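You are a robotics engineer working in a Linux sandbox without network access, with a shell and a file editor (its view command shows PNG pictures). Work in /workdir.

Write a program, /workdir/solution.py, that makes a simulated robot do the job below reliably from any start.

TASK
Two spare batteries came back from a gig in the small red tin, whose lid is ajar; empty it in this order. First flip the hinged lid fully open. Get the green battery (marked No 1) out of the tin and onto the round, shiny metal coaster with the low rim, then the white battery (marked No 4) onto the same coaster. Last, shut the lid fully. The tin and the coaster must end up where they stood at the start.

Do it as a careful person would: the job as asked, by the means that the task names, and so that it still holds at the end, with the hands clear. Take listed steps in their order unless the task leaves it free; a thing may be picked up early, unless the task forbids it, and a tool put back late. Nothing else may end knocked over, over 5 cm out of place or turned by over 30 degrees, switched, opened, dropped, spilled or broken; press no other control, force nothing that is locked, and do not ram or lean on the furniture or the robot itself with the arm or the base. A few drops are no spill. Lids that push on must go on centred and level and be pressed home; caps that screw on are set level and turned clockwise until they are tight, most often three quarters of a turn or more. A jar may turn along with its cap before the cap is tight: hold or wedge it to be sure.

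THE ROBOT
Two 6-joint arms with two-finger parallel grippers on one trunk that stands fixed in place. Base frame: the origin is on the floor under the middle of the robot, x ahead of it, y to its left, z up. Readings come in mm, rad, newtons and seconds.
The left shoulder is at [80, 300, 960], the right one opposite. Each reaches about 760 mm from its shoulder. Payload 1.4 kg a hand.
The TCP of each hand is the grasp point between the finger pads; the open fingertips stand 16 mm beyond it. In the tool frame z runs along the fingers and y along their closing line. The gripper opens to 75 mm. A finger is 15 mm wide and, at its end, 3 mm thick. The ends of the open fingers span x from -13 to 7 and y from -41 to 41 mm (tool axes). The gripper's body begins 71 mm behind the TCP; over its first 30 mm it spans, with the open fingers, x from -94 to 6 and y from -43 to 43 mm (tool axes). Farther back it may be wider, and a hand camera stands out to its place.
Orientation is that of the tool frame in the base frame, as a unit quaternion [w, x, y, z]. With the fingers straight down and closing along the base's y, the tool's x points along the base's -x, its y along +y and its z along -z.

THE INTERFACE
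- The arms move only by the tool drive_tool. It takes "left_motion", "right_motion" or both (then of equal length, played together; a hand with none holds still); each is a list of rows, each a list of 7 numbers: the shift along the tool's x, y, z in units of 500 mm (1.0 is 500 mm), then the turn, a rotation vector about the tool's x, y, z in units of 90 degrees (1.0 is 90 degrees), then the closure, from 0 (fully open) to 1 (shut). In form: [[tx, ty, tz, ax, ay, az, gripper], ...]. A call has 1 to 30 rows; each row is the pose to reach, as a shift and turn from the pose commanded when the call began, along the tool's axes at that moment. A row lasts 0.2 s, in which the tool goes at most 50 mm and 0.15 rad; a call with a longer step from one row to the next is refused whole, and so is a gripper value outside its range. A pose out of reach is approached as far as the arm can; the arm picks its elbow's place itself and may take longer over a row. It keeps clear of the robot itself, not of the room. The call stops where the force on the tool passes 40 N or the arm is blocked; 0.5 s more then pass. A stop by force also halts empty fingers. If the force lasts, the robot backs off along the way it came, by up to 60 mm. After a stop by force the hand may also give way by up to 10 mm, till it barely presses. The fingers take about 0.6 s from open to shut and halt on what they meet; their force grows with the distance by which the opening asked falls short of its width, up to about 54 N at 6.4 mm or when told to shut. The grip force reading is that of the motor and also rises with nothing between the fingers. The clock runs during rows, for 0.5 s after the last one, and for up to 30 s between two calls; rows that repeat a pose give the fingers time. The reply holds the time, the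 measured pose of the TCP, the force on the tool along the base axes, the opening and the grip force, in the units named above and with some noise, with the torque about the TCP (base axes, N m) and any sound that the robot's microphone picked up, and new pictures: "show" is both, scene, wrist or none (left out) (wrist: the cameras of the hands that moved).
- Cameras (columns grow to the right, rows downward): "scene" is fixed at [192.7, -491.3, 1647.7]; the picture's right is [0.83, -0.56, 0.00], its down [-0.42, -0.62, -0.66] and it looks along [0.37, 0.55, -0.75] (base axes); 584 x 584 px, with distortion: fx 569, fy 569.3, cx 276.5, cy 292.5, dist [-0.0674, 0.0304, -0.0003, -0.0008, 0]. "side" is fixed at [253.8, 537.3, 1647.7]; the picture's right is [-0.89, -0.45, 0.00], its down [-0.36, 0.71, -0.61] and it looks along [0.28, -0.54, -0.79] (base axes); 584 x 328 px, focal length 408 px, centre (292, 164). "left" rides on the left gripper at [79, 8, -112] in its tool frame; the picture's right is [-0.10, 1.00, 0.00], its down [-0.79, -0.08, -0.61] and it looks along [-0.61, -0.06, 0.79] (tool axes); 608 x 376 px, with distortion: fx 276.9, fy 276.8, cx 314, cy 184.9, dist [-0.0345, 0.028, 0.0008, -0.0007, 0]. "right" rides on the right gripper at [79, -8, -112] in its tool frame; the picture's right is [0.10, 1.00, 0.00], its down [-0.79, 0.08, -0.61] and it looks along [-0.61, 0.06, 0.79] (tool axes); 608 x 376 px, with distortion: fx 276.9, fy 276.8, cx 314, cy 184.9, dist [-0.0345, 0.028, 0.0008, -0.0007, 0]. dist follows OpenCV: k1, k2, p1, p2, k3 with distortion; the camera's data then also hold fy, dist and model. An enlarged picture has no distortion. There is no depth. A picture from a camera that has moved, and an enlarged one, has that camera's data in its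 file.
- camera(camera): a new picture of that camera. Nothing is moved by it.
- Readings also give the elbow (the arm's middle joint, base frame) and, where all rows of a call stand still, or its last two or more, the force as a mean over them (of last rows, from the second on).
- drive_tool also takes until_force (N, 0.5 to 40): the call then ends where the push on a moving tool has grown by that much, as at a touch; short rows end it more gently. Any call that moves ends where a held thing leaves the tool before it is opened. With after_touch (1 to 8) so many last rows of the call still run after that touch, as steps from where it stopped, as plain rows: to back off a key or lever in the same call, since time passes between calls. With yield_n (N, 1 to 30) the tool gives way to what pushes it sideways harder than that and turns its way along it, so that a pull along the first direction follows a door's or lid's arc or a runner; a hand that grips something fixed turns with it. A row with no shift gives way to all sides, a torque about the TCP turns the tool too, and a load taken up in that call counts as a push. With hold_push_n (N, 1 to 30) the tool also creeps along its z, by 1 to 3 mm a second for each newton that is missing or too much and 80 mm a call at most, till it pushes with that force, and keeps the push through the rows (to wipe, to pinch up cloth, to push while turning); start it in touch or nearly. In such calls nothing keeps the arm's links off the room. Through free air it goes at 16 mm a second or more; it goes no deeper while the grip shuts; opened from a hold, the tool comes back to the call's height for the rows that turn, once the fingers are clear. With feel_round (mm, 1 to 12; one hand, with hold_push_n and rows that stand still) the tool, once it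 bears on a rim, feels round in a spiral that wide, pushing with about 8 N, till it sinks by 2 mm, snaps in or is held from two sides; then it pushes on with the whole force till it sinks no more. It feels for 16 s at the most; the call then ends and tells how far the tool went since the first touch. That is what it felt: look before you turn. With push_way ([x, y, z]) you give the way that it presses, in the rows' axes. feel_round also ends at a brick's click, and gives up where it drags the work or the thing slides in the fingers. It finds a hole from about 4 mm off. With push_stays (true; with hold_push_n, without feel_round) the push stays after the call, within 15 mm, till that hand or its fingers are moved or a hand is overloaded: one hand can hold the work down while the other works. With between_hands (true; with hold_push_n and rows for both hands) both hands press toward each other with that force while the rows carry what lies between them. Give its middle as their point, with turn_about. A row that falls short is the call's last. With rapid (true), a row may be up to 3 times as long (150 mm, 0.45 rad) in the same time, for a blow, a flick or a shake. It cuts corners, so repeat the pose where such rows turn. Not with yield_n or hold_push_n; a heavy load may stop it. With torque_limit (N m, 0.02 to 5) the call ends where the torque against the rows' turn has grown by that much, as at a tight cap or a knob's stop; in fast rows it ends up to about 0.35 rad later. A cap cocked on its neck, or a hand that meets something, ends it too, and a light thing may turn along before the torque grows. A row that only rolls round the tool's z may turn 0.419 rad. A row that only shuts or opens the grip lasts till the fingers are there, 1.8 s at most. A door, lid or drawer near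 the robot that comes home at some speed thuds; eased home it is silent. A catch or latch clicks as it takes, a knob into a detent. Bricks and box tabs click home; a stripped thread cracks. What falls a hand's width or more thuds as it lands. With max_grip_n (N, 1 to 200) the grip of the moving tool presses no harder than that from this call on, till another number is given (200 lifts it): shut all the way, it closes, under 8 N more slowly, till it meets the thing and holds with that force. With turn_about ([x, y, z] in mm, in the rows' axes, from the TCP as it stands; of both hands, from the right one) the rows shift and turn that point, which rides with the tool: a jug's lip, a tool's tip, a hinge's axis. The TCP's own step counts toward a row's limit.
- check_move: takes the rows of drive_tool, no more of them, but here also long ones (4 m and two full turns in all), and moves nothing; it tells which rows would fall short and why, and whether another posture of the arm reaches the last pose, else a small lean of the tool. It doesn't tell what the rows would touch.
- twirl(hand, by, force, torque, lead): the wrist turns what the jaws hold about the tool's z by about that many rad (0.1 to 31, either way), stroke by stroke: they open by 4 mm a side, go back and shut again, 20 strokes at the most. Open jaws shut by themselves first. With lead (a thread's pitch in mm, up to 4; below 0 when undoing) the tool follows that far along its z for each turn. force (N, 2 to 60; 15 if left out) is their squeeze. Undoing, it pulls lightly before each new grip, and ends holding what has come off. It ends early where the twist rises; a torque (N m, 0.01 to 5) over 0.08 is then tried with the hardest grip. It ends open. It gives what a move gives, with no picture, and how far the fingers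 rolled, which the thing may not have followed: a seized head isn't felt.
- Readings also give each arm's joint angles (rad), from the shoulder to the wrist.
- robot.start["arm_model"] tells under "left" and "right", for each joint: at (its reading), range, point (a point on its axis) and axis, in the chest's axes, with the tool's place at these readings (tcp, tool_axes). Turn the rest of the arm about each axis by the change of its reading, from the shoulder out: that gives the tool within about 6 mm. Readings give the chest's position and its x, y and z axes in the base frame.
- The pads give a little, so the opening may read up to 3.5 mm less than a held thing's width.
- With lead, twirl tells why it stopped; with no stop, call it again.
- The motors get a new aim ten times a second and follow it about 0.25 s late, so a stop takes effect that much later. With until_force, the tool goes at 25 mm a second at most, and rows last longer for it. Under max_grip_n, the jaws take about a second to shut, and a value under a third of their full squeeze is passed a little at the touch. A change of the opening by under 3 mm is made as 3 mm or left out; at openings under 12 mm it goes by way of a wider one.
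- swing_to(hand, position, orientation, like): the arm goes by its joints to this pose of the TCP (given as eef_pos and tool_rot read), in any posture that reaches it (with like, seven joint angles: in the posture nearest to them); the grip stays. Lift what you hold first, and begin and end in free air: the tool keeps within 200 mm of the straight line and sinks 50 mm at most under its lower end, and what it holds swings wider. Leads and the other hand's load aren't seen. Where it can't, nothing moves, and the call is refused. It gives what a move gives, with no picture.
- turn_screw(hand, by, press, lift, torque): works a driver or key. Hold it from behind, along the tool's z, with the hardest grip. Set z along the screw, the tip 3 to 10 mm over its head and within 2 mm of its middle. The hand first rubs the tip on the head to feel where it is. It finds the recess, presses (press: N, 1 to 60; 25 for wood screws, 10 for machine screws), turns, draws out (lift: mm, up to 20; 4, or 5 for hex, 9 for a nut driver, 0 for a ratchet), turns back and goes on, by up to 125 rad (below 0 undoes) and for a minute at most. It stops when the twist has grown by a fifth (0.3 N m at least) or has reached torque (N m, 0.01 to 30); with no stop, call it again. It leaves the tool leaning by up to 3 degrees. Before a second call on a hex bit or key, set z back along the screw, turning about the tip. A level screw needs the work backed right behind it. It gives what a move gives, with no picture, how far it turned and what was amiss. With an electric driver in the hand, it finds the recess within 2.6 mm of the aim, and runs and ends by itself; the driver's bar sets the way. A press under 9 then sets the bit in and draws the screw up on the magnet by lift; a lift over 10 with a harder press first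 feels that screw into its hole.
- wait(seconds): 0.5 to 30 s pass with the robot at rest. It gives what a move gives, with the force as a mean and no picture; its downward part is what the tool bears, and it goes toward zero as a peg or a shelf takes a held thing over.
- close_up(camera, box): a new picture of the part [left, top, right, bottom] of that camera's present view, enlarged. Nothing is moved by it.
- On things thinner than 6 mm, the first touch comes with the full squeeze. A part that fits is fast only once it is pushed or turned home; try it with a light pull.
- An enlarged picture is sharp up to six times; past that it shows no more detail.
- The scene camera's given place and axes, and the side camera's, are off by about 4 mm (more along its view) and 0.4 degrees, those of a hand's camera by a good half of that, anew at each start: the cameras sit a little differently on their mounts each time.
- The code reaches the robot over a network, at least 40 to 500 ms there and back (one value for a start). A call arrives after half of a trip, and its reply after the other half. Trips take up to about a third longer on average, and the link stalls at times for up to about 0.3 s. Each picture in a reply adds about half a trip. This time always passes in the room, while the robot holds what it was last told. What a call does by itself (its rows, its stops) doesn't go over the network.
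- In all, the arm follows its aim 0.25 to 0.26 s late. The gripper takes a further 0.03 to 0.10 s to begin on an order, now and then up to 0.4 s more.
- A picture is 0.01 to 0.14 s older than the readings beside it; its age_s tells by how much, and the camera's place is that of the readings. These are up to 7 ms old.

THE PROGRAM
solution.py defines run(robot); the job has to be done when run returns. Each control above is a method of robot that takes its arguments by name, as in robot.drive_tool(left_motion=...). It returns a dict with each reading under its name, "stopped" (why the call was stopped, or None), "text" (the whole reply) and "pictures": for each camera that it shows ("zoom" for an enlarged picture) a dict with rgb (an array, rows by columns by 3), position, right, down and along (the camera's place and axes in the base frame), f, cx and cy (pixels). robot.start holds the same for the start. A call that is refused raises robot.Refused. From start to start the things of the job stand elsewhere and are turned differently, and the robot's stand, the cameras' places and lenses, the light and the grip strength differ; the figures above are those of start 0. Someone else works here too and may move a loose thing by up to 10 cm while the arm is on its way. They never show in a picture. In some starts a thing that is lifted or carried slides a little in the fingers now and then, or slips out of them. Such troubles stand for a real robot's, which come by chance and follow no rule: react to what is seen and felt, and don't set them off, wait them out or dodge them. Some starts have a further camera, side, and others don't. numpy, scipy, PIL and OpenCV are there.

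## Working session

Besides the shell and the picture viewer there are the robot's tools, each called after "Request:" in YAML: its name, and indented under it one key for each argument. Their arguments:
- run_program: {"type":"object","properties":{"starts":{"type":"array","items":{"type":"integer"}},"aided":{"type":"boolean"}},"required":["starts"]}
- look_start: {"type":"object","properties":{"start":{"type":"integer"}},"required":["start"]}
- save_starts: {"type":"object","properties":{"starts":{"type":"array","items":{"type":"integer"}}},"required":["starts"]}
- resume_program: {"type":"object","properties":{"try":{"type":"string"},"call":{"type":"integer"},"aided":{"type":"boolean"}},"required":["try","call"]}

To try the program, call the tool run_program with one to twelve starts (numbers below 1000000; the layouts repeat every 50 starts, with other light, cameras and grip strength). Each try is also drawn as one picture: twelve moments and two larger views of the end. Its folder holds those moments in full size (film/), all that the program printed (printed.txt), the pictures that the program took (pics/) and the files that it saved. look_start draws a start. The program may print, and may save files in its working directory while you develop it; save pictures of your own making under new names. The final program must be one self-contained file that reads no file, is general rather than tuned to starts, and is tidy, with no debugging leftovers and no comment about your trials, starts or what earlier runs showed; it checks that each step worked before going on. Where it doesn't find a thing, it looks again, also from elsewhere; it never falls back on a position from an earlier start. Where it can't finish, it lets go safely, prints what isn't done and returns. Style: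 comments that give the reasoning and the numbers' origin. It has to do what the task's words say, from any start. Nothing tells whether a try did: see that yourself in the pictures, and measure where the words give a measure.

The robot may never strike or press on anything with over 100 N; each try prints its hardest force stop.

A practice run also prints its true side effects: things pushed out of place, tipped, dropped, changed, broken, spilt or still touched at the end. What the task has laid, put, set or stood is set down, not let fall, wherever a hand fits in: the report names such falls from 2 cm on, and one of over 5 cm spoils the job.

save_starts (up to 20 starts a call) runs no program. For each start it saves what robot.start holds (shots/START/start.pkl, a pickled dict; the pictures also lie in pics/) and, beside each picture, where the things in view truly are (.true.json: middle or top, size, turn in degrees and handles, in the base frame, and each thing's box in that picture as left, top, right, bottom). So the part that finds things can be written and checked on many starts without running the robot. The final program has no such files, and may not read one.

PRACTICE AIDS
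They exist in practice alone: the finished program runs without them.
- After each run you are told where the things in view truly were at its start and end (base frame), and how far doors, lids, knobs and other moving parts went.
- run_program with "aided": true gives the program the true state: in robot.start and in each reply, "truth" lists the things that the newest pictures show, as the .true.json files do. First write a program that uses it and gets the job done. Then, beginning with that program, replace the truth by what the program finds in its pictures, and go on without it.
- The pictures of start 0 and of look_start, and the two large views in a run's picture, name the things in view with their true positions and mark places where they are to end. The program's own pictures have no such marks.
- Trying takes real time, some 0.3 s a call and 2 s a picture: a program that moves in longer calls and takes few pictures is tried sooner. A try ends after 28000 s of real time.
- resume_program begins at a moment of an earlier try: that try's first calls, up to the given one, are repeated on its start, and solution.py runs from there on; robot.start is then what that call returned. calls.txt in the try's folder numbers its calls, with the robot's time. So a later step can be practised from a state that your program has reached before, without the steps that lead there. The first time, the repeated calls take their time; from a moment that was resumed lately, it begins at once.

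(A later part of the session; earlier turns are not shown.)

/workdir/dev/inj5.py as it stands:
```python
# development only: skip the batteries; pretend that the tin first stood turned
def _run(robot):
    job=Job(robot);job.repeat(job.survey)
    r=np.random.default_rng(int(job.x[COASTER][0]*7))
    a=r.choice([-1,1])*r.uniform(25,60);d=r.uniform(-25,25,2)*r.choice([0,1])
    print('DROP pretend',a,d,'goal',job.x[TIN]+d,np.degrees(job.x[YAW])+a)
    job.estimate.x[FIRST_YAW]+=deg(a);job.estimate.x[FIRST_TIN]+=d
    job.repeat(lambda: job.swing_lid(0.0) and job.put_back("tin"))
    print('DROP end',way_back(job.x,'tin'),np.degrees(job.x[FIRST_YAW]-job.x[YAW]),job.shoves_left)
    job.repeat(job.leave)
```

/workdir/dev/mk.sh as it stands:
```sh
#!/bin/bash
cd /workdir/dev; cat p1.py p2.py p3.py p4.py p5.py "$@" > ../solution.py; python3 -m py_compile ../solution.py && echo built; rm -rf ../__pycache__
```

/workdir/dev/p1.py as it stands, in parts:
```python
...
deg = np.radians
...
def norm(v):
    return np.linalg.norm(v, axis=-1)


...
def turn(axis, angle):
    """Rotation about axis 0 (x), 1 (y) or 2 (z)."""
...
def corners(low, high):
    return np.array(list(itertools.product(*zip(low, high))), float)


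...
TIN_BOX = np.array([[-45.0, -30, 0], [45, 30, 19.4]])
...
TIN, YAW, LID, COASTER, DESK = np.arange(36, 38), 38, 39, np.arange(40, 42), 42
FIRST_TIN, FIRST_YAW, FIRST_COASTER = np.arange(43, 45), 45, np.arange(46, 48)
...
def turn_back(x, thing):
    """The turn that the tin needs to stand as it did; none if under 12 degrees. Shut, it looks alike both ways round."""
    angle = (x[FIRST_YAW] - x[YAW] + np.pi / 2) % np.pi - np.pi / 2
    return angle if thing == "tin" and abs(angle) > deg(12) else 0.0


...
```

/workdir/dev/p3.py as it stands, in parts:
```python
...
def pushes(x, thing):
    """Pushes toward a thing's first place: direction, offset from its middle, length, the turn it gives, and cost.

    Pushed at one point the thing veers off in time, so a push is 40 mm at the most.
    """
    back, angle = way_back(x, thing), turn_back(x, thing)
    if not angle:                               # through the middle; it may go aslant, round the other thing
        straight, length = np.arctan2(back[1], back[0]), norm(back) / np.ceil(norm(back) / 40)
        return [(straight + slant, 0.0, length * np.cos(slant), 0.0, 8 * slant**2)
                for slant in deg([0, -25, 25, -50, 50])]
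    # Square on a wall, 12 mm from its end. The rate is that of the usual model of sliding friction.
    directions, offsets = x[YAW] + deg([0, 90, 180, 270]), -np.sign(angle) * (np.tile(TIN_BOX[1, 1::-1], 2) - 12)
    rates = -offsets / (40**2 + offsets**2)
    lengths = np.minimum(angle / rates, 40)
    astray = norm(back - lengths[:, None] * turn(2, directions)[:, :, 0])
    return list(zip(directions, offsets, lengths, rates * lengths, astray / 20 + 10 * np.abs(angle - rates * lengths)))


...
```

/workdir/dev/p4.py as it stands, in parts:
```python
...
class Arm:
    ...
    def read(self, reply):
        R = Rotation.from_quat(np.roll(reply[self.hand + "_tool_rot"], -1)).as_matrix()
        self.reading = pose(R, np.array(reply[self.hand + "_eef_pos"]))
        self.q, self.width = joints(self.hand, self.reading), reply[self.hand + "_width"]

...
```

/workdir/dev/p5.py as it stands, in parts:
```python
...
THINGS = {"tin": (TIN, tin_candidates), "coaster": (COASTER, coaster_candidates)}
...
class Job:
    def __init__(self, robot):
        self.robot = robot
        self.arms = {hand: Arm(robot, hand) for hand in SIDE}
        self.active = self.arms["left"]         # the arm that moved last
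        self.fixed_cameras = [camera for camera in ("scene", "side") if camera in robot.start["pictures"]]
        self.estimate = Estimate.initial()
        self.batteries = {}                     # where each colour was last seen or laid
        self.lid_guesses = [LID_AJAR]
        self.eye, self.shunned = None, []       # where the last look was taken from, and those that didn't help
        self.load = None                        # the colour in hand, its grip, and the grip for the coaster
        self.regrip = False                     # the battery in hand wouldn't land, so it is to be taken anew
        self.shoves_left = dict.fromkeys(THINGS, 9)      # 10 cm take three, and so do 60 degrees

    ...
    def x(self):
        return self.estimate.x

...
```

Request:
run_program:
  starts: [1,4,32,3]
  aided: true

```text
start 1: the program ran to its end; ended at 169 s after 73 calls; force stops 0; side effects: pick tin was pushed out of place; picture: runs/056_start1/film.png
truly, at the start (base frame, mm): pick tin lid middle [621.0, 101.0, 971.0], turned to 29.6 degrees (shut 0.0, open 115.0); rechargeable battery middle [608.0, 110.0, 942.0], turned -90.0 degrees; metal coaster middle [777.0, -55.0, 937.0], turned -169.0 degrees; rechargeable battery middle [633.0, 90.0, 942.0], turned -90.0 degrees; clear key middle [620.0, 369.0, 946.0], slid to -0.0 (shut 0.0, open 2.0); keypad full stop key middle [620.0, 388.0, 946.0], slid to -0.0 (shut 0.0, open 2.0); keypad zero key middle [620.0, 416.0, 946.0], slid to -0.0 (shut 0.0, open 2.0); keypad enter key middle [640.0, 369.0, 947.0], slid to -0.0 (shut 0.0, open 2.0); keypad three key middle [640.0, 388.0, 947.0], slid to -0.0 (shut 0.0, open 2.0); keypad two key middle [640.0, 406.0, 947.0], slid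 to -0.0 (shut 0.0, open 2.0); right arrow key middle [620.0, 449.0, 946.0], slid to -0.0 (shut 0.0, open 2.0); keypad equals key middle [661.0, 369.0, 948.0], slid to -0.0 (shut 0.0, open 2.0); keypad one key middle [640.0, 425.0, 947.0], slid to -0.0 (shut 0.0, open 2.0); down arrow key middle [620.0, 468.0, 946.0], slid to -0.0 (shut 0.0, open 2.0); keypad six key middle [661.0, 388.0, 948.0], slid to -0.0 (shut 0.0, open 2.0); mouse pad middle [685.0, -301.0, 934.0], turned -90.0 degrees
truly, at the end (base frame, mm): pick tin lid middle [660.0, 99.0, 954.0], turned to 0.1 degrees (shut 0.0, open 115.0); rechargeable battery middle [655.0, 113.0, 942.0], turned -122.0 degrees; metal coaster middle [777.0, -55.0, 937.0], turned -169.0 degrees; rechargeable battery middle [668.0, 84.0, 942.0], turned -126.0 degrees; clear key middle [620.0, 369.0, 946.0], slid to -0.0 (shut 0.0, open 2.0); keypad full stop key middle [620.0, 388.0, 946.0], slid to -0.0 (shut 0.0, open 2.0); keypad enter key middle [640.0, 369.0, 947.0], slid to -0.0 (shut 0.0, open 2.0); keypad zero key middle [620.0, 416.0, 946.0], slid to -0.0 (shut 0.0, open 2.0); keypad three key middle [640.0, 388.0, 947.0], slid to -0.0 (shut 0.0, open 2.0); keypad two key middle [640.0, 406.0, 947.0], slid to -0.0 (shut 0.0, open 2.0); keypad equals key middle [661.0, 369.0, 948.0], slid to -0.0 (shut 0.0, open 2.0); right arrow key middle [620.0, 449.0, 946.0], slid to -0.0 (shut 0.0, open 2.0); keypad one key middle [640.0, 425.0, 947.0], slid to -0.0 (shut 0.0, open 2.0); keypad six key middle [661.0, 388.0, 948.0], slid to -0.0 (shut 0.0, open 2.0); down arrow key middle [620.0, 468.0, 946.0], slid to -0.0 (shut 0.0, open 2.0); keypad five key middle [661.0, 406.0, 948.0], slid to -0.0 (shut 0.0, open 2.0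)
truly, parts that move: pick tin lid turns from 0 (shut) to 115 (open) degrees: 29.6 at the start, -0 to 29.6 on the way, 0.1 at the end; clear key slides from 0 (shut) to 2 (open) mm: -0 at the start, -0 to -0 on the way, -0 at the end; keypad full stop key slides from 0 (shut) to 2 (open) mm: -0 at the start, -0 to -0 on the way, -0 at the end; keypad zero key slides from 0 (shut) to 2 (open) mm: -0 at the start, -0 to -0 on the way, -0 at the end; keypad enter key slides from 0 (shut) to 2 (open) mm: -0 at the start, -0 to -0 on the way, -0 at the end; keypad three key slides from 0 (shut) to 2 (open) mm: -0 at the start, -0 to -0 on the way, -0 at the end; keypad two key slides from 0 (shut) to 2 (open) mm: -0 at the start, -0 to -0 on the way, -0 at the end; right arrow key slides from 0 (shut) to 2 (open) mm: -0 at the start, -0 to -0 on the way, -0 at the end
DROP pretend -42.99535006002226 [-0.  0.] goal [622.5 100.5] 277.0635430846682
DROP end [-44.3  -5.3   0. ] -9.033208145833889 {'tin': 6, 'coaster': 9}

start 4: the program ran to its end; ended at 198 s after 80 calls; force stops 0; side effects: none; picture: runs/056_start4/film.png
truly, at the start (base frame, mm): pick tin lid middle [571.0, 51.0, 971.0], turned to 29.6 degrees (shut 0.0, open 115.0); rechargeable battery middle [558.0, 60.0, 942.0], turned -90.0 degrees; metal coaster middle [488.0, -80.0, 937.0], turned 70.0 degrees; rechargeable battery middle [583.0, 40.0, 942.0], turned -90.0 degrees; clear key middle [570.0, 319.0, 946.0], slid to -0.0 (shut 0.0, open 2.0); keypad full stop key middle [570.0, 338.0, 946.0], slid to -0.0 (shut 0.0, open 2.0); keypad zero key middle [570.0, 366.0, 946.0], slid to -0.0 (shut 0.0, open 2.0); right arrow key middle [570.0, 399.0, 946.0], slid to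 -0.0 (shut 0.0, open 2.0); keypad enter key middle [590.0, 319.0, 947.0], slid to -0.0 (shut 0.0, open 2.0); keypad three key middle [590.0, 338.0, 947.0], slid to -0.0 (shut 0.0, open 2.0); down arrow key middle [570.0, 418.0, 946.0], slid to -0.0 (shut 0.0, open 2.0); keypad two key middle [590.0, 356.0, 947.0], slid to -0.0 (shut 0.0, open 2.0); keypad one key middle [590.0, 375.0, 947.0], slid to -0.0 (shut 0.0, open 2.0); left arrow key middle [570.0, 436.0, 946.0], slid to -0.0 (shut 0.0, open 2.0); keypad equals key middle [611.0, 319.0, 948.0], slid to -0.0 (shut 0.0, open 2.0); up arrow key middle [590.0, 418.0, 947.0], slid to -0.0 (shut 0.0, open 2.0)
truly, at the end (base frame, mm): pick tin lid middle [560.0, 43.0, 954.0], turned to -0.0 degrees (shut 0.0, open 115.0); rechargeable battery middle [555.0, 58.0, 942.0], turned -115.0 degrees; metal coaster middle [488.0, -80.0, 937.0], turned 70.0 degrees; rechargeable battery middle [574.0, 30.0, 942.0], turned -112.0 degrees; clear key middle [570.0, 319.0, 946.0], slid to -0.0 (shut 0.0, open 2.0); keypad full stop key middle [570.0, 338.0, 946.0], slid to -0.0 (shut 0.0, open 2.0); keypad zero key middle [570.0, 366.0, 946.0], slid to -0.0 (shut 0.0, open 2.0); right arrow key middle [570.0, 399.0, 946.0], slid to -0.0 (shut 0.0, open 2.0); keypad enter key middle [590.0, 319.0, 947.0], slid to -0.0 (shut 0.0, open 2.0); keypad three key middle [590.0, 338.0, 947.0], slid to -0.0 (shut 0.0, open 2.0); keypad two key middle [590.0, 356.0, 947.0], slid to -0.0 (shut 0.0, open 2.0); down arrow key middle [570.0, 418.0, 946.0], slid to -0.0 (shut 0.0, open 2.0); keypad one key middle [590.0, 375.0, 947.0], slid to -0.0 (shut 0.0, open 2.0); left arrow key middle [570.0, 436.0, 946.0], slid to -0.0 (shut 0.0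, open 2.0); keypad equals key middle [611.0, 319.0, 948.0], slid to -0.0 (shut 0.0, open 2.0); keypad six key middle [611.0, 338.0, 948.0], slid to -0.0 (shut 0.0, open 2.0)
truly, parts that move: pick tin lid turns from 0 (shut) to 115 (open) degrees: 29.6 at the start, -0 to 29.6 on the way, -0 at the end; clear key slides from 0 (shut) to 2 (open) mm: -0 at the start, -0 to -0 on the way, -0 at the end; keypad full stop key slides from 0 (shut) to 2 (open) mm: -0 at the start, -0 to -0 on the way, -0 at the end; keypad zero key slides from 0 (shut) to 2 (open) mm: -0 at the start, -0 to -0 on the way, -0 at the end; right arrow key slides from 0 (shut) to 2 (open) mm: -0 at the start, -0 to -0 on the way, -0 at the end; keypad enter key slides from 0 (shut) to 2 (open) mm: -0 at the start, -0 to -0 on the way, -0 at the end; keypad three key slides from 0 (shut) to 2 (open) mm: -0 at the start, -0 to -0 on the way, -0 at the end; down arrow key slides from 0 (shut) to 2 (open) mm: -0 at the start, -0 to -0 on the way, -0 at the end
DROP pretend -32.63207388714449 [-15.2  -0.6] goal [552.4  48.9] 287.57886916173925
DROP end [-8.2  2.9  0. ] -9.202266036680387 {'tin': 6, 'coaster': 9}

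start 32: the program ran to its end; ended at 231 s after 102 calls; force stops 0; side effects: none; picture: runs/056_start32/film.png
truly, at the start (base frame, mm): pick tin lid middle [571.0, 51.0, 971.0], turned to 29.6 degrees (shut 0.0, open 115.0); rechargeable battery middle [558.0, 60.0, 942.0], turned -90.0 degrees; metal coaster middle [682.0, -103.0, 937.0], turned 27.0 degrees; rechargeable battery middle [583.0, 40.0, 942.0], turned -90.0 degrees; clear key middle [570.0, 319.0, 946.0], slid to -0.0 (shut 0.0, open 2.0); keypad full stop key middle [570.0, 338.0, 946.0], slid to -0.0 (shut 0.0, open 2.0); keypad zero key middle [570.0, 366.0, 946.0], slid to -0.0 (shut 0.0, open 2.0); right arrow key middle [570.0, 399.0, 946.0], slid to -0.0 (shut 0.0, open 2.0); keypad enter key middle [590.0, 319.0, 947.0], slid to -0.0 (shut 0.0, open 2.0); keypad three key middle [590.0, 338.0, 947.0], slid to -0.0 (shut 0.0, open 2.0); down arrow key middle [570.0, 418.0, 946.0], slid to -0.0 (shut 0.0, open 2.0); keypad two key middle [590.0, 356.0, 947.0], slid to -0.0 (shut 0.0, open 2.0); keypad one key middle [590.0, 375.0, 947.0], slid to -0.0 (shut 0.0, open 2.0); left arrow key middle [570.0, 436.0, 946.0], slid to -0.0 (shut 0.0, open 2.0); keypad equals key middle [611.0, 319.0, 948.0], slid to -0.0 (shut 0.0, open 2.0); keypad six key middle [611.0, 338.0, 948.0], slid to -0.0 (shut 0.0, open 2.0)
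truly, at the end (base frame, mm): pick tin lid middle [571.0, 50.0, 954.0], turned to -0.0 degrees (shut 0.0, open 115.0); rechargeable battery middle [569.0, 65.0, 942.0], turned -126.0 degrees; metal coaster middle [682.0, -103.0, 937.0], turned 27.0 degrees; rechargeable battery middle [582.0, 35.0, 942.0], turned -123.0 degrees; clear key middle [570.0, 319.0, 946.0], slid to -0.0 (shut 0.0, open 2.0); keypad full stop key middle [570.0, 338.0, 946.0], slid to -0.0 (shut 0.0, open 2.0); keypad zero key middle [570.0, 366.0, 946.0], slid to -0.0 (shut 0.0, open 2.0); keypad enter key middle [590.0, 319.0, 947.0], slid to -0.0 (shut 0.0, open 2.0); right arrow key middle [570.0, 399.0, 946.0], slid to -0.0 (shut 0.0, open 2.0); keypad three key middle [590.0, 338.0, 947.0], slid to -0.0 (shut 0.0, open 2.0); keypad two key middle [590.0, 356.0, 947.0], slid to -0.0 (shut 0.0, open 2.0); down arrow key middle [570.0, 418.0, 946.0], slid to -0.0 (shut 0.0, open 2.0); keypad one key middle [590.0, 375.0, 947.0], slid to -0.0 (shut 0.0, open 2.0); left arrow key middle [570.0, 436.0, 946.0], slid to -0.0 (shut 0.0, open 2.0); keypad equals key middle [611.0, 319.0, 948.0], slid to -0.0 (shut 0.0, open 2.0); keypad six key middle [611.0, 338.0, 948.0], slid to -0.0 (shut 0.0, open 2.0)
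truly, parts that move: pick tin lid turns from 0 (shut) to 115 (open) degrees: 29.6 at the start, -0 to 29.6 on the way, -0 at the end; clear key slides from 0 (shut) to 2 (open) mm: -0 at the start, -0 to -0 on the way, -0 at the end; keypad full stop key slides from 0 (shut) to 2 (open) mm: -0 at the start, -0 to -0 on the way, -0 at the end; keypad zero key slides from 0 (shut) to 2 (open) mm: -0 at the start, -0 to -0 on the way, -0 at the end; right arrow key slides from 0 (shut) to 2 (open) mm: -0 at the start, -0 to -0 on the way, -0 at the end; keypad enter key slides from 0 (shut) to 2 (open) mm: -0 at the start, -0 to -0 on the way, -0 at the end; keypad three key slides from 0 (shut) to 2 (open) mm: -0 at the start, -0 to -0 on the way, -0 at the end; down arrow key slides from 0 (shut) to 2 (open) mm: -0 at the start, -0 to -0 on the way, -0 at the end
DROP pretend -42.20491757552342 [ 0. -0.] goal [569.5  56.2] 277.84497018813914
DROP end [-6.3 -1.9  0. ] -8.16201546827251 {'tin': 5, 'coaster': 9}

start 3: the program ran to its end; ended at 228 s after 104 calls; force stops 0; side effects: pick tin was pushed out of place; picture: runs/056_start3/film.png
truly, at the start (base frame, mm): pick tin lid middle [621.0, 1.0, 971.0], turned to 29.6 degrees (shut 0.0, open 115.0); rechargeable battery middle [608.0, 10.0, 942.0], turned -90.0 degrees; metal coaster middle [745.0, -70.0, 937.0], turned 71.0 degrees; rechargeable battery middle [633.0, -10.0, 942.0], turned -90.0 degrees; keypad full stop key middle [620.0, 288.0, 946.0], slid to -0.0 (shut 0.0, open 2.0); keypad zero key middle [620.0, 316.0, 946.0], slid to -0.0 (shut 0.0, open 2.0); clear key middle [620.0, 269.0, 946.0], slid to -0.0 (shut 0.0, open 2.0); right arrow key middle [620.0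, 349.0, 946.0], slid to -0.0 (shut 0.0, open 2.0); down arrow key middle [620.0, 368.0, 946.0], slid to -0.0 (shut 0.0, open 2.0); left arrow key middle [620.0, 386.0, 946.0], slid to -0.0 (shut 0.0, open 2.0); keypad two key middle [640.0, 306.0, 947.0], slid to -0.0 (shut 0.0, open 2.0); keypad three key middle [640.0, 288.0, 947.0], slid to -0.0 (shut 0.0, open 2.0); keypad one key middle [640.0, 325.0, 947.0], slid to -0.0 (shut 0.0, open 2.0); keypad enter key middle [640.0, 269.0, 947.0], slid to -0.0 (shut 0.0, open 2.0); right control key middle [620.0, 416.0, 946.0], slid to -0.0 (shut 0.0, open 2.0); up arrow key middle [640.0, 368.0, 947.0], slid to -0.0 (shut 0.0, open 2.0)
truly, at the end (base frame, mm): pick tin lid middle [646.0, -13.0, 954.0], turned to -0.0 degrees (shut 0.0, open 115.0); rechargeable battery middle [627.0, -2.0, 942.0], turned -50.0 degrees; metal coaster middle [745.0, -70.0, 937.0], turned 71.0 degrees; rechargeable battery middle [661.0, -6.0, 942.0], turned -49.0 degrees; keypad full stop key middle [620.0, 288.0, 946.0], slid to -0.0 (shut 0.0, open 2.0); keypad zero key middle [620.0, 316.0, 946.0], slid to -0.0 (shut 0.0, open 2.0); clear key middle [620.0, 269.0, 946.0], slid to -0.0 (shut 0.0, open 2.0); right arrow key middle [620.0, 349.0, 946.0], slid to -0.0 (shut 0.0, open 2.0); down arrow key middle [620.0, 368.0, 946.0], slid to -0.0 (shut 0.0, open 2.0); left arrow key middle [620.0, 386.0, 946.0], slid to -0.0 (shut 0.0, open 2.0); keypad two key middle [640.0, 306.0, 947.0], slid to -0.0 (shut 0.0, open 2.0); keypad three key middle [640.0, 288.0, 947.0], slid to -0.0 (shut 0.0, open 2.0); keypad one key middle [640.0, 325.0, 947.0], slid to -0.0 (shut 0.0, open 2.0); keypad enter key middle [640.0, 269.0, 947.0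], slid to -0.0 (shut 0.0, open 2.0); up arrow key middle [640.0, 368.0, 947.0], slid to -0.0 (shut 0.0, open 2.0); right control key middle [620.0, 416.0, 946.0], slid to -0.0 (shut 0.0, open 2.0)
truly, parts that move: pick tin lid turns from 0 (shut) to 115 (open) degrees: 29.6 at the start, -0 to 29.6 on the way, -0 at the end; keypad full stop key slides from 0 (shut) to 2 (open) mm: -0 at the start, -0 to -0 on the way, -0 at the end; keypad zero key slides from 0 (shut) to 2 (open) mm: -0 at the start, -0 to -0 on the way, -0 at the end; clear key slides from 0 (shut) to 2 (open) mm: -0 at the start, -0 to -0 on the way, -0 at the end; right arrow key slides from 0 (shut) to 2 (open) mm: -0 at the start, -0 to -0 on the way, -0 at the end; down arrow key slides from 0 (shut) to 2 (open) mm: -0 at the start, -0 to -0 on the way, -0 at the end; left arrow key slides from 0 (shut) to 2 (open) mm: -0 at the start, -0 to -0 on the way, -0 at the end; keypad two key slides from 0 (shut) to 2 (open) mm: -0 at the start, -0 to -0 on the way, -0 at the end
DROP pretend 50.08681911469628 [ 20.9 -17.2] goal [644.4 -16.4] 370.28280024832463
DROP end [-2.7 -3.3  0. ] 7.1687005991710695 {'tin': 5, 'coaster': 9}
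```

```bash
cd /workdir/runs; for s in 1 4 32 3; do echo == $s; grep "SHOVE" 056_start$s/log.txt | cut -c1-100 | awk 'NR%1==0' | head -16; done
```

```text
== 1
SHOVE tin left cost 5.2 back [0.6 0.8] yaw 320 push [25.8 30.5] turn -28 of -43 [[608.0, 111.0, 942.
SHOVE tin right cost 7.7 back [0.6 0.8] yaw 320 push [25.8 30.5] turn -28 of -43 [[608.0, 111.0, 942
SHOVE tin left cost 5.3 back [0.5 0.9] yaw 320 push [25.8 30.6] turn -28 of -43 [[608.0, 111.0, 942.
SHOVE tin left cost 4.2 back [-22.4 -15.1] yaw 303 push [31.3 20.5] turn -26 of -26 [[632.0, 122.0, 
SHOVE tin right cost 9.7 back [-22.4 -15.1] yaw 303 push [-21.9  33.5] turn -21 of -26 [[632.0, 122.
SHOVE tin left cost 4.2 back [-22.4 -15.1] yaw 303 push [31.3 20.5] turn -26 of -26 [[632.0, 122.0, 
SHOVE tin left cost 7.5 back [-47.5 -24.8] yaw 287 push [ -3.7 -16.8] turn 0 of 0 [[657.0, 131.0, 94
SHOVE tin right cost inf back [-47.5 -24.8] yaw 287 push [-23.8 -12.4] turn 0 of 0 
SHOVE tin left cost 7.5 back [-47.6 -24.8] yaw 287 push [ -3.7 -16.8] turn 0 of 0 [[657.0, 131.0, 94
SHOVE tin left cost inf back [-44.3  -5.3] yaw 286 push [-22.2  -2.7] turn 0 of 0 
SHOVE tin right cost inf back [-44.3  -5.3] yaw 286 push [-22.2  -2.7] turn 0 of 0 
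== 4
SHOVE tin left cost 3.4 back [-14.5   0. ] yaw 320 push [-25.7 -30.7] turn -28 of -33 [[558.0, 60.0,
SHOVE tin right cost 4.5 back [-14.5   0. ] yaw 320 push [25.7 30.7] turn -28 of -33 [[558.0, 60.0, 
SHOVE tin left cost 3.4 back [-14.5   0.1] yaw 320 push [-25.7 -30.7] turn -28 of -33 [[558.0, 60.0,
SHOVE tin left cost 1.5 back [ 2.2 16.4] yaw 304 push [19.4 13.1] turn -16 of -16 [[547.0, 49.0, 942
SHOVE tin right cost 1.6 back [ 2.2 16.4] yaw 304 push [19.4 13.1] turn -16 of -16 [[547.0, 49.0, 94
SHOVE tin left cost 1.5 back [ 2.2 16.4] yaw 304 push [19.5 13.1] turn -17 of -17 [[547.0, 49.0, 942
SHOVE tin left cost 4.2 back [-13.1   9.5] yaw 295 push [-7.1 12.8] turn 0 of 0 [[562.0, 52.0, 942.0
SHOVE tin right cost 1.4 back [-13.1   9.5] yaw 295 push [-13.1   9.5] turn 0 of 0 [[562.0, 52.0, 94
SHOVE tin right cost 1.3 back [-13.7   9.4] yaw 295 push [-13.7   9.4] turn 0 of 0 [[562.0, 52.0, 94
== 32
SHOVE tin left cost 5.1 back [0.4 1.5] yaw 320 push [25.6 30.7] turn -28 of -42 [[558.0, 60.0, 942.0
SHOVE tin right cost 5.7 back [0.4 1.5] yaw 320 push [25.6 30.7] turn -28 of -42 [[558.0, 60.0, 942.
SHOVE tin left cost 5.1 back [0.7 1.4] yaw 320 push [25.6 30.7] turn -28 of -42 [[558.0, 60.0, 942.0
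SHOVE tin left cost 1.6 back [-23.6 -16. ] yaw 301 push [-28.4 -17.3] turn -23 of -23 [[584.0, 75.0,
SHOVE tin right cost 4.0 back [-23.6 -16. ] yaw 301 push [-20.8  34.2] turn -21 of -23 [[584.0, 75.0
SHOVE tin left cost 1.6 back [-23.7 -16.1] yaw 301 push [-28.4 -17.3] turn -23 of -23 [[584.0, 75.0,
SHOVE tin left cost 2.0 back [-10.4  -4.9] yaw 291 push [  8.7 -22.7] turn -13 of -13 [[571.0, 70.0,
SHOVE tin right cost 2.4 back [-10.4  -4.9] yaw 291 push [-8.7 22.7] turn -13 of -13 [[571.0, 70.0, 
SHOVE tin left cost 2.0 back [-10.3  -4.7] yaw 291 push [  8.7 -22.8] turn -13 of -13 [[571.0, 70.0,
SHOVE tin left cost 3.2 back [-13.4  10.8] yaw 284 push [-6.8 14. ] turn 0 of 0 [[578.0, 56.0, 942.0
SHOVE tin right cost 1.5 back [-13.4  10.8] yaw 284 push [-13.4  10.8] turn 0 of 0 [[578.0, 56.0, 94
SHOVE tin right cost 1.4 back [-14.2  11.1] yaw 284 push [-14.2  11.1] turn 0 of 0 [[578.0, 56.0, 94
== 3
SHOVE tin left cost 7.5 back [ 21.9 -15.7] yaw 320 push [-25.7 -30.7] turn 28 of 50 [[608.0, 10.0, 9
SHOVE tin right cost 7.6 back [ 21.9 -15.7] yaw 320 push [ 30.7 -25.7] turn 21 of 50 [[608.0, 10.0, 
SHOVE tin left cost 7.5 back [ 21.9 -15.7] yaw 320 push [-25.7 -30.7] turn 28 of 50 [[608.0, 10.0, 9
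SHOVE tin left cost 5.4 back [32.6  5.8] yaw 335 push [-16.8 -36.3] turn 28 of 35 [[597.0, -7.0, 942
SHOVE tin right cost 4.6 back [32.6  5.8] yaw 335 push [ 36.3 -16.8] turn 21 of 35 [[597.0, -7.0, 94
SHOVE tin right cost 4.7 back [32.2  5.4] yaw 335 push [ 36.4 -16.7] turn 21 of 35 [[597.0, -7.0, 94
SHOVE tin left cost 3.9 back [-3.4 12.1] yaw 347 push [ -7.7 -32.7] turn 24 of 24 [[632.0, -16.0, 94
SHOVE tin right cost 3.8 back [-3.4 12.1] yaw 347 push [ 7.7 32.7] turn 24 of 24 [[632.0, -16.0, 942
SHOVE tin right cost 3.8 back [-3.4 12.1] yaw 347 push [ 7.7 32.7] turn 24 of 24 [[632.0, -16.0, 942
SHOVE tin left cost 1.7 back [ -3.2 -11.1] yaw 363 push [ -3.2 -11.1] turn 0 of 0 [[630.0, 0.0, 942.
SHOVE tin right cost inf back [ -3.2 -11.1] yaw 363 push [ -3.2 -11.1] turn 0 of 0 
SHOVE tin left cost 3.9 back [-5.4 -5.8] yaw 363 push [-5.4 -5.8] turn 0 of 0 [[630.0, 0.0, 942.0], 
```

```bash
cd /workdir/dev; python3 - <<'EOF'
def sub(f,a,b):
    s=open(f).read();assert s.count(a)==1,(f,a,s.count(a));open(f,'w').write(s.replace(a,b))
sub('p1.py','''    """The turn that the tin needs to stand as it did; none if under 12 degrees. Shut, it looks alike both ways round."""
    angle = (x[FIRST_YAW] - x[YAW] + np.pi / 2) % np.pi - np.pi / 2
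    return angle if thing == "tin" and abs(angle) > deg(12) else 0.0
''','''    """The turn that the tin needs. As turning also shifts it, 20 of the 30 degrees allowed are let pass."""
    angle = (x[FIRST_YAW] - x[YAW] + np.pi / 2) % np.pi - np.pi / 2     # shut, it looks alike both ways round
    return angle if thing == "tin" and abs(angle) > deg(20) else 0.0
''')
sub('p3.py','''    # Square on a wall, 12 mm from its end. The rate is that of the usual model of sliding friction.
    directions, offsets = x[YAW] + deg([0, 90, 180, 270]), -np.sign(angle) * (np.tile(TIN_BOX[1, 1::-1], 2) - 12)
    rates = -offsets / (40**2 + offsets**2)
    lengths = np.minimum(angle / rates, 40)
    astray = norm(back - lengths[:, None] * turn(2, directions)[:, :, 0])
    return list(zip(directions, offsets, lengths, rates * lengths, astray / 20 + 10 * np.abs(angle - rates * lengths)))
''','''    # Square on a wall, 12 mm from its end. The tin turns like a thing that slides on its four corners.
    directions, offsets = x[YAW] + deg([0, 90, 180, 270]), -np.sign(angle) * (TIN_BOX[1, [1, 0, 1, 0]] - 12)
    angles = -40 * offsets / (norm(TIN_BOX[1, :2])**2 + offsets**2)
    # Its middle goes about 30 mm. Away from the robot is worse, as it may get too far to be pushed back.
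    astray = 30 * turn(2, directions)[:, :, 0] - back
    costs = (norm(astray) + np.maximum(astray[:, 0], 0)) / 10 - 20 * np.abs(angles)
    return list(zip(directions, offsets, [40.0] * 4, angles, costs))
''')
sub('p5.py','''dict.fromkeys(THINGS, 9)      # 10 cm take three, and so do 60 degrees''','''dict.fromkeys(THINGS, 9)      # 10 cm take three, and so do 50 degrees''')
EOF
sed -i 's/r.uniform(25,60)/r.uniform(35,60)/' inj5.py
./mk.sh dbg.py inj5.py; awk 'length>120{print FILENAME": "FNR}' p?.py
```

```text
built
```

Request:
run_program:
  starts: [1,11]
  aided: true

```text
start 1: the program ran to its end; ended at 184 s after 82 calls; force stops 0; side effects: none; picture: runs/057_start1/film.png
truly, at the start (base frame, mm): pick tin lid middle [621.0, 101.0, 971.0], turned to 29.6 degrees (shut 0.0, open 115.0); rechargeable battery middle [608.0, 110.0, 942.0], turned -90.0 degrees; metal coaster middle [777.0, -55.0, 937.0], turned -169.0 degrees; rechargeable battery middle [633.0, 90.0, 942.0], turned -90.0 degrees; clear key middle [620.0, 369.0, 946.0], slid to -0.0 (shut 0.0, open 2.0); keypad full stop key middle [620.0, 388.0, 946.0], slid to -0.0 (shut 0.0, open 2.0); keypad zero key middle [620.0, 416.0, 946.0], slid to -0.0 (shut 0.0, open 2.0); keypad enter key middle [640.0, 369.0, 947.0], slid to -0.0 (shut 0.0, open 2.0); keypad three key middle [640.0, 388.0, 947.0], slid to -0.0 (shut 0.0, open 2.0); keypad two key middle [640.0, 406.0, 947.0], slid to -0.0 (shut 0.0, open 2.0); right arrow key middle [620.0, 449.0, 946.0], slid to -0.0 (shut 0.0, open 2.0); keypad equals key middle [661.0, 369.0, 948.0], slid to -0.0 (shut 0.0, open 2.0); keypad one key middle [640.0, 425.0, 947.0], slid to -0.0 (shut 0.0, open 2.0); down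 arrow key middle [620.0, 468.0, 946.0], slid to -0.0 (shut 0.0, open 2.0); keypad six key middle [661.0, 388.0, 948.0], slid to -0.0 (shut 0.0, open 2.0); mouse pad middle [685.0, -301.0, 934.0], turned -90.0 degrees
truly, at the end (base frame, mm): pick tin lid middle [624.0, 109.0, 954.0], turned to -0.0 degrees (shut 0.0, open 115.0); rechargeable battery middle [622.0, 122.0, 942.0], turned -126.0 degrees; metal coaster middle [777.0, -55.0, 937.0], turned -169.0 degrees; rechargeable battery middle [636.0, 92.0, 942.0], turned -123.0 degrees; clear key middle [620.0, 369.0, 946.0], slid to -0.0 (shut 0.0, open 2.0); keypad full stop key middle [620.0, 388.0, 946.0], slid to -0.0 (shut 0.0, open 2.0); keypad enter key middle [640.0, 369.0, 947.0], slid to -0.0 (shut 0.0, open 2.0); keypad zero key middle [620.0, 416.0, 946.0], slid to -0.0 (shut 0.0, open 2.0); keypad three key middle [640.0, 388.0, 947.0], slid to -0.0 (shut 0.0, open 2.0); keypad two key middle [640.0, 406.0, 947.0], slid to -0.0 (shut 0.0, open 2.0); right arrow key middle [620.0, 449.0, 946.0], slid to -0.0 (shut 0.0, open 2.0); keypad equals key middle [661.0, 369.0, 948.0], slid to -0.0 (shut 0.0, open 2.0); keypad one key middle [640.0, 425.0, 947.0], slid to -0.0 (shut 0.0, open 2.0); keypad six key middle [661.0, 388.0, 948.0], slid to -0.0 (shut 0.0, open 2.0); mouse pad middle [685.0, -301.0, 934.0], turned -90.0 degrees; down arrow key middle [620.0, 468.0, 946.0], slid to -0.0 (shut 0.0, open 2.0)
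truly, parts that move: pick tin lid turns from 0 (shut) to 115 (open) degrees: 29.6 at the start, -0 to 29.6 on the way, -0 at the end; clear key slides from 0 (shut) to 2 (open) mm: -0 at the start, -0 to -0 on the way, -0 at the end; keypad full stop key slides from 0 (shut) to 2 (open) mm: -0 at the start, -0 to -0 on the way, -0 at the end; keypad zero key slides from 0 (shut) to 2 (open) mm: -0 at the start, -0 to -0 on the way, -0 at the end; keypad enter key slides from 0 (shut) to 2 (open) mm: -0 at the start, -0 to -0 on the way, -0 at the end; keypad three key slides from 0 (shut) to 2 (open) mm: -0 at the start, -0 to -0 on the way, -0 at the end; keypad two key slides from 0 (shut) to 2 (open) mm: -0 at the start, -0 to -0 on the way, -0 at the end; right arrow key slides from 0 (shut) to 2 (open) mm: -0 at the start, -0 to -0 on the way, -0 at the end
DROP pretend -47.853821471444476 [-0.  0.] goal [622.5 100.5] 272.205071673246
DROP end [-3.4 -5.8  0. ] -11.82049858408318 {'tin': 6, 'coaster': 9}

start 11: the program ran to its end; ended at 168 s after 77 calls; force stops 0; side effects: none; picture: runs/057_start11/film.png
truly, at the start (base frame, mm): pick tin lid middle [571.0, 101.0, 971.0], turned to 29.6 degrees (shut 0.0, open 115.0); rechargeable battery middle [558.0, 110.0, 942.0], turned -90.0 degrees; metal coaster middle [681.0, -46.0, 937.0], turned -166.0 degrees; rechargeable battery middle [583.0, 90.0, 942.0], turned -90.0 degrees; clear key middle [570.0, 369.0, 946.0], slid to -0.0 (shut 0.0, open 2.0); keypad full stop key middle [570.0, 388.0, 946.0], slid to -0.0 (shut 0.0, open 2.0); keypad zero key middle [570.0, 416.0, 946.0], slid to -0.0 (shut 0.0, open 2.0); keypad enter key middle [590.0, 369.0, 947.0], slid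 to -0.0 (shut 0.0, open 2.0); keypad three key middle [590.0, 388.0, 947.0], slid to -0.0 (shut 0.0, open 2.0); right arrow key middle [570.0, 449.0, 946.0], slid to -0.0 (shut 0.0, open 2.0); keypad two key middle [590.0, 406.0, 947.0], slid to -0.0 (shut 0.0, open 2.0); keypad one key middle [590.0, 425.0, 947.0], slid to -0.0 (shut 0.0, open 2.0); keypad equals key middle [611.0, 369.0, 948.0], slid to -0.0 (shut 0.0, open 2.0); down arrow key middle [570.0, 468.0, 946.0], slid to -0.0 (shut 0.0, open 2.0); keypad six key middle [611.0, 388.0, 948.0], slid to -0.0 (shut 0.0, open 2.0); mouse pad middle [635.0, -301.0, 934.0], turned -90.0 degrees
truly, at the end (base frame, mm): pick tin lid middle [569.0, 103.0, 954.0], turned to -0.0 degrees (shut 0.0, open 115.0); rechargeable battery middle [565.0, 116.0, 942.0], turned -120.0 degrees; metal coaster middle [681.0, -46.0, 937.0], turned -166.0 degrees; rechargeable battery middle [581.0, 88.0, 942.0], turned -117.0 degrees; clear key middle [570.0, 369.0, 946.0], slid to -0.0 (shut 0.0, open 2.0); keypad full stop key middle [570.0, 388.0, 946.0], slid to -0.0 (shut 0.0, open 2.0); keypad zero key middle [570.0, 416.0, 946.0], slid to -0.0 (shut 0.0, open 2.0); keypad enter key middle [590.0, 369.0, 947.0], slid to -0.0 (shut 0.0, open 2.0); keypad three key middle [590.0, 388.0, 947.0], slid to -0.0 (shut 0.0, open 2.0); keypad two key middle [590.0, 406.0, 947.0], slid to -0.0 (shut 0.0, open 2.0); right arrow key middle [570.0, 449.0, 946.0], slid to -0.0 (shut 0.0, open 2.0); keypad equals key middle [611.0, 369.0, 948.0], slid to -0.0 (shut 0.0, open 2.0); keypad one key middle [590.0, 425.0, 947.0], slid to -0.0 (shut 0.0, open 2.0); keypad six key middle [611.0, 388.0, 948.0], slid to -0.0 (shut 0.0, open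 2.0); down arrow key middle [570.0, 468.0, 946.0], slid to -0.0 (shut 0.0, open 2.0); keypad five key middle [611.0, 406.0, 948.0], slid to -0.0 (shut 0.0, open 2.0)
truly, parts that move: pick tin lid turns from 0 (shut) to 115 (open) degrees: 29.6 at the start, -0 to 29.6 on the way, -0 at the end; clear key slides from 0 (shut) to 2 (open) mm: -0 at the start, -0 to -0 on the way, -0 at the end; keypad full stop key slides from 0 (shut) to 2 (open) mm: -0 at the start, -0 to -0 on the way, -0 at the end; keypad zero key slides from 0 (shut) to 2 (open) mm: -0 at the start, -0 to -0 on the way, -0 at the end; keypad enter key slides from 0 (shut) to 2 (open) mm: -0 at the start, -0 to -0 on the way, -0 at the end; keypad three key slides from 0 (shut) to 2 (open) mm: -0 at the start, -0 to -0 on the way, -0 at the end; right arrow key slides from 0 (shut) to 2 (open) mm: -0 at the start, -0 to -0 on the way, -0 at the end; keypad two key slides from 0 (shut) to 2 (open) mm: -0 at the start, -0 to -0 on the way, -0 at the end
DROP pretend -45.17527741020346 [8.4 2.5] goal [583.4 104.3] 274.8332874749822
DROP end [ 6.1 -3.8  0. ] -15.20749390029326 {'tin': 7, 'coaster': 9}
```

```bash
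cd /workdir/dev; ./mk.sh dbg.py
```

```text
built
```

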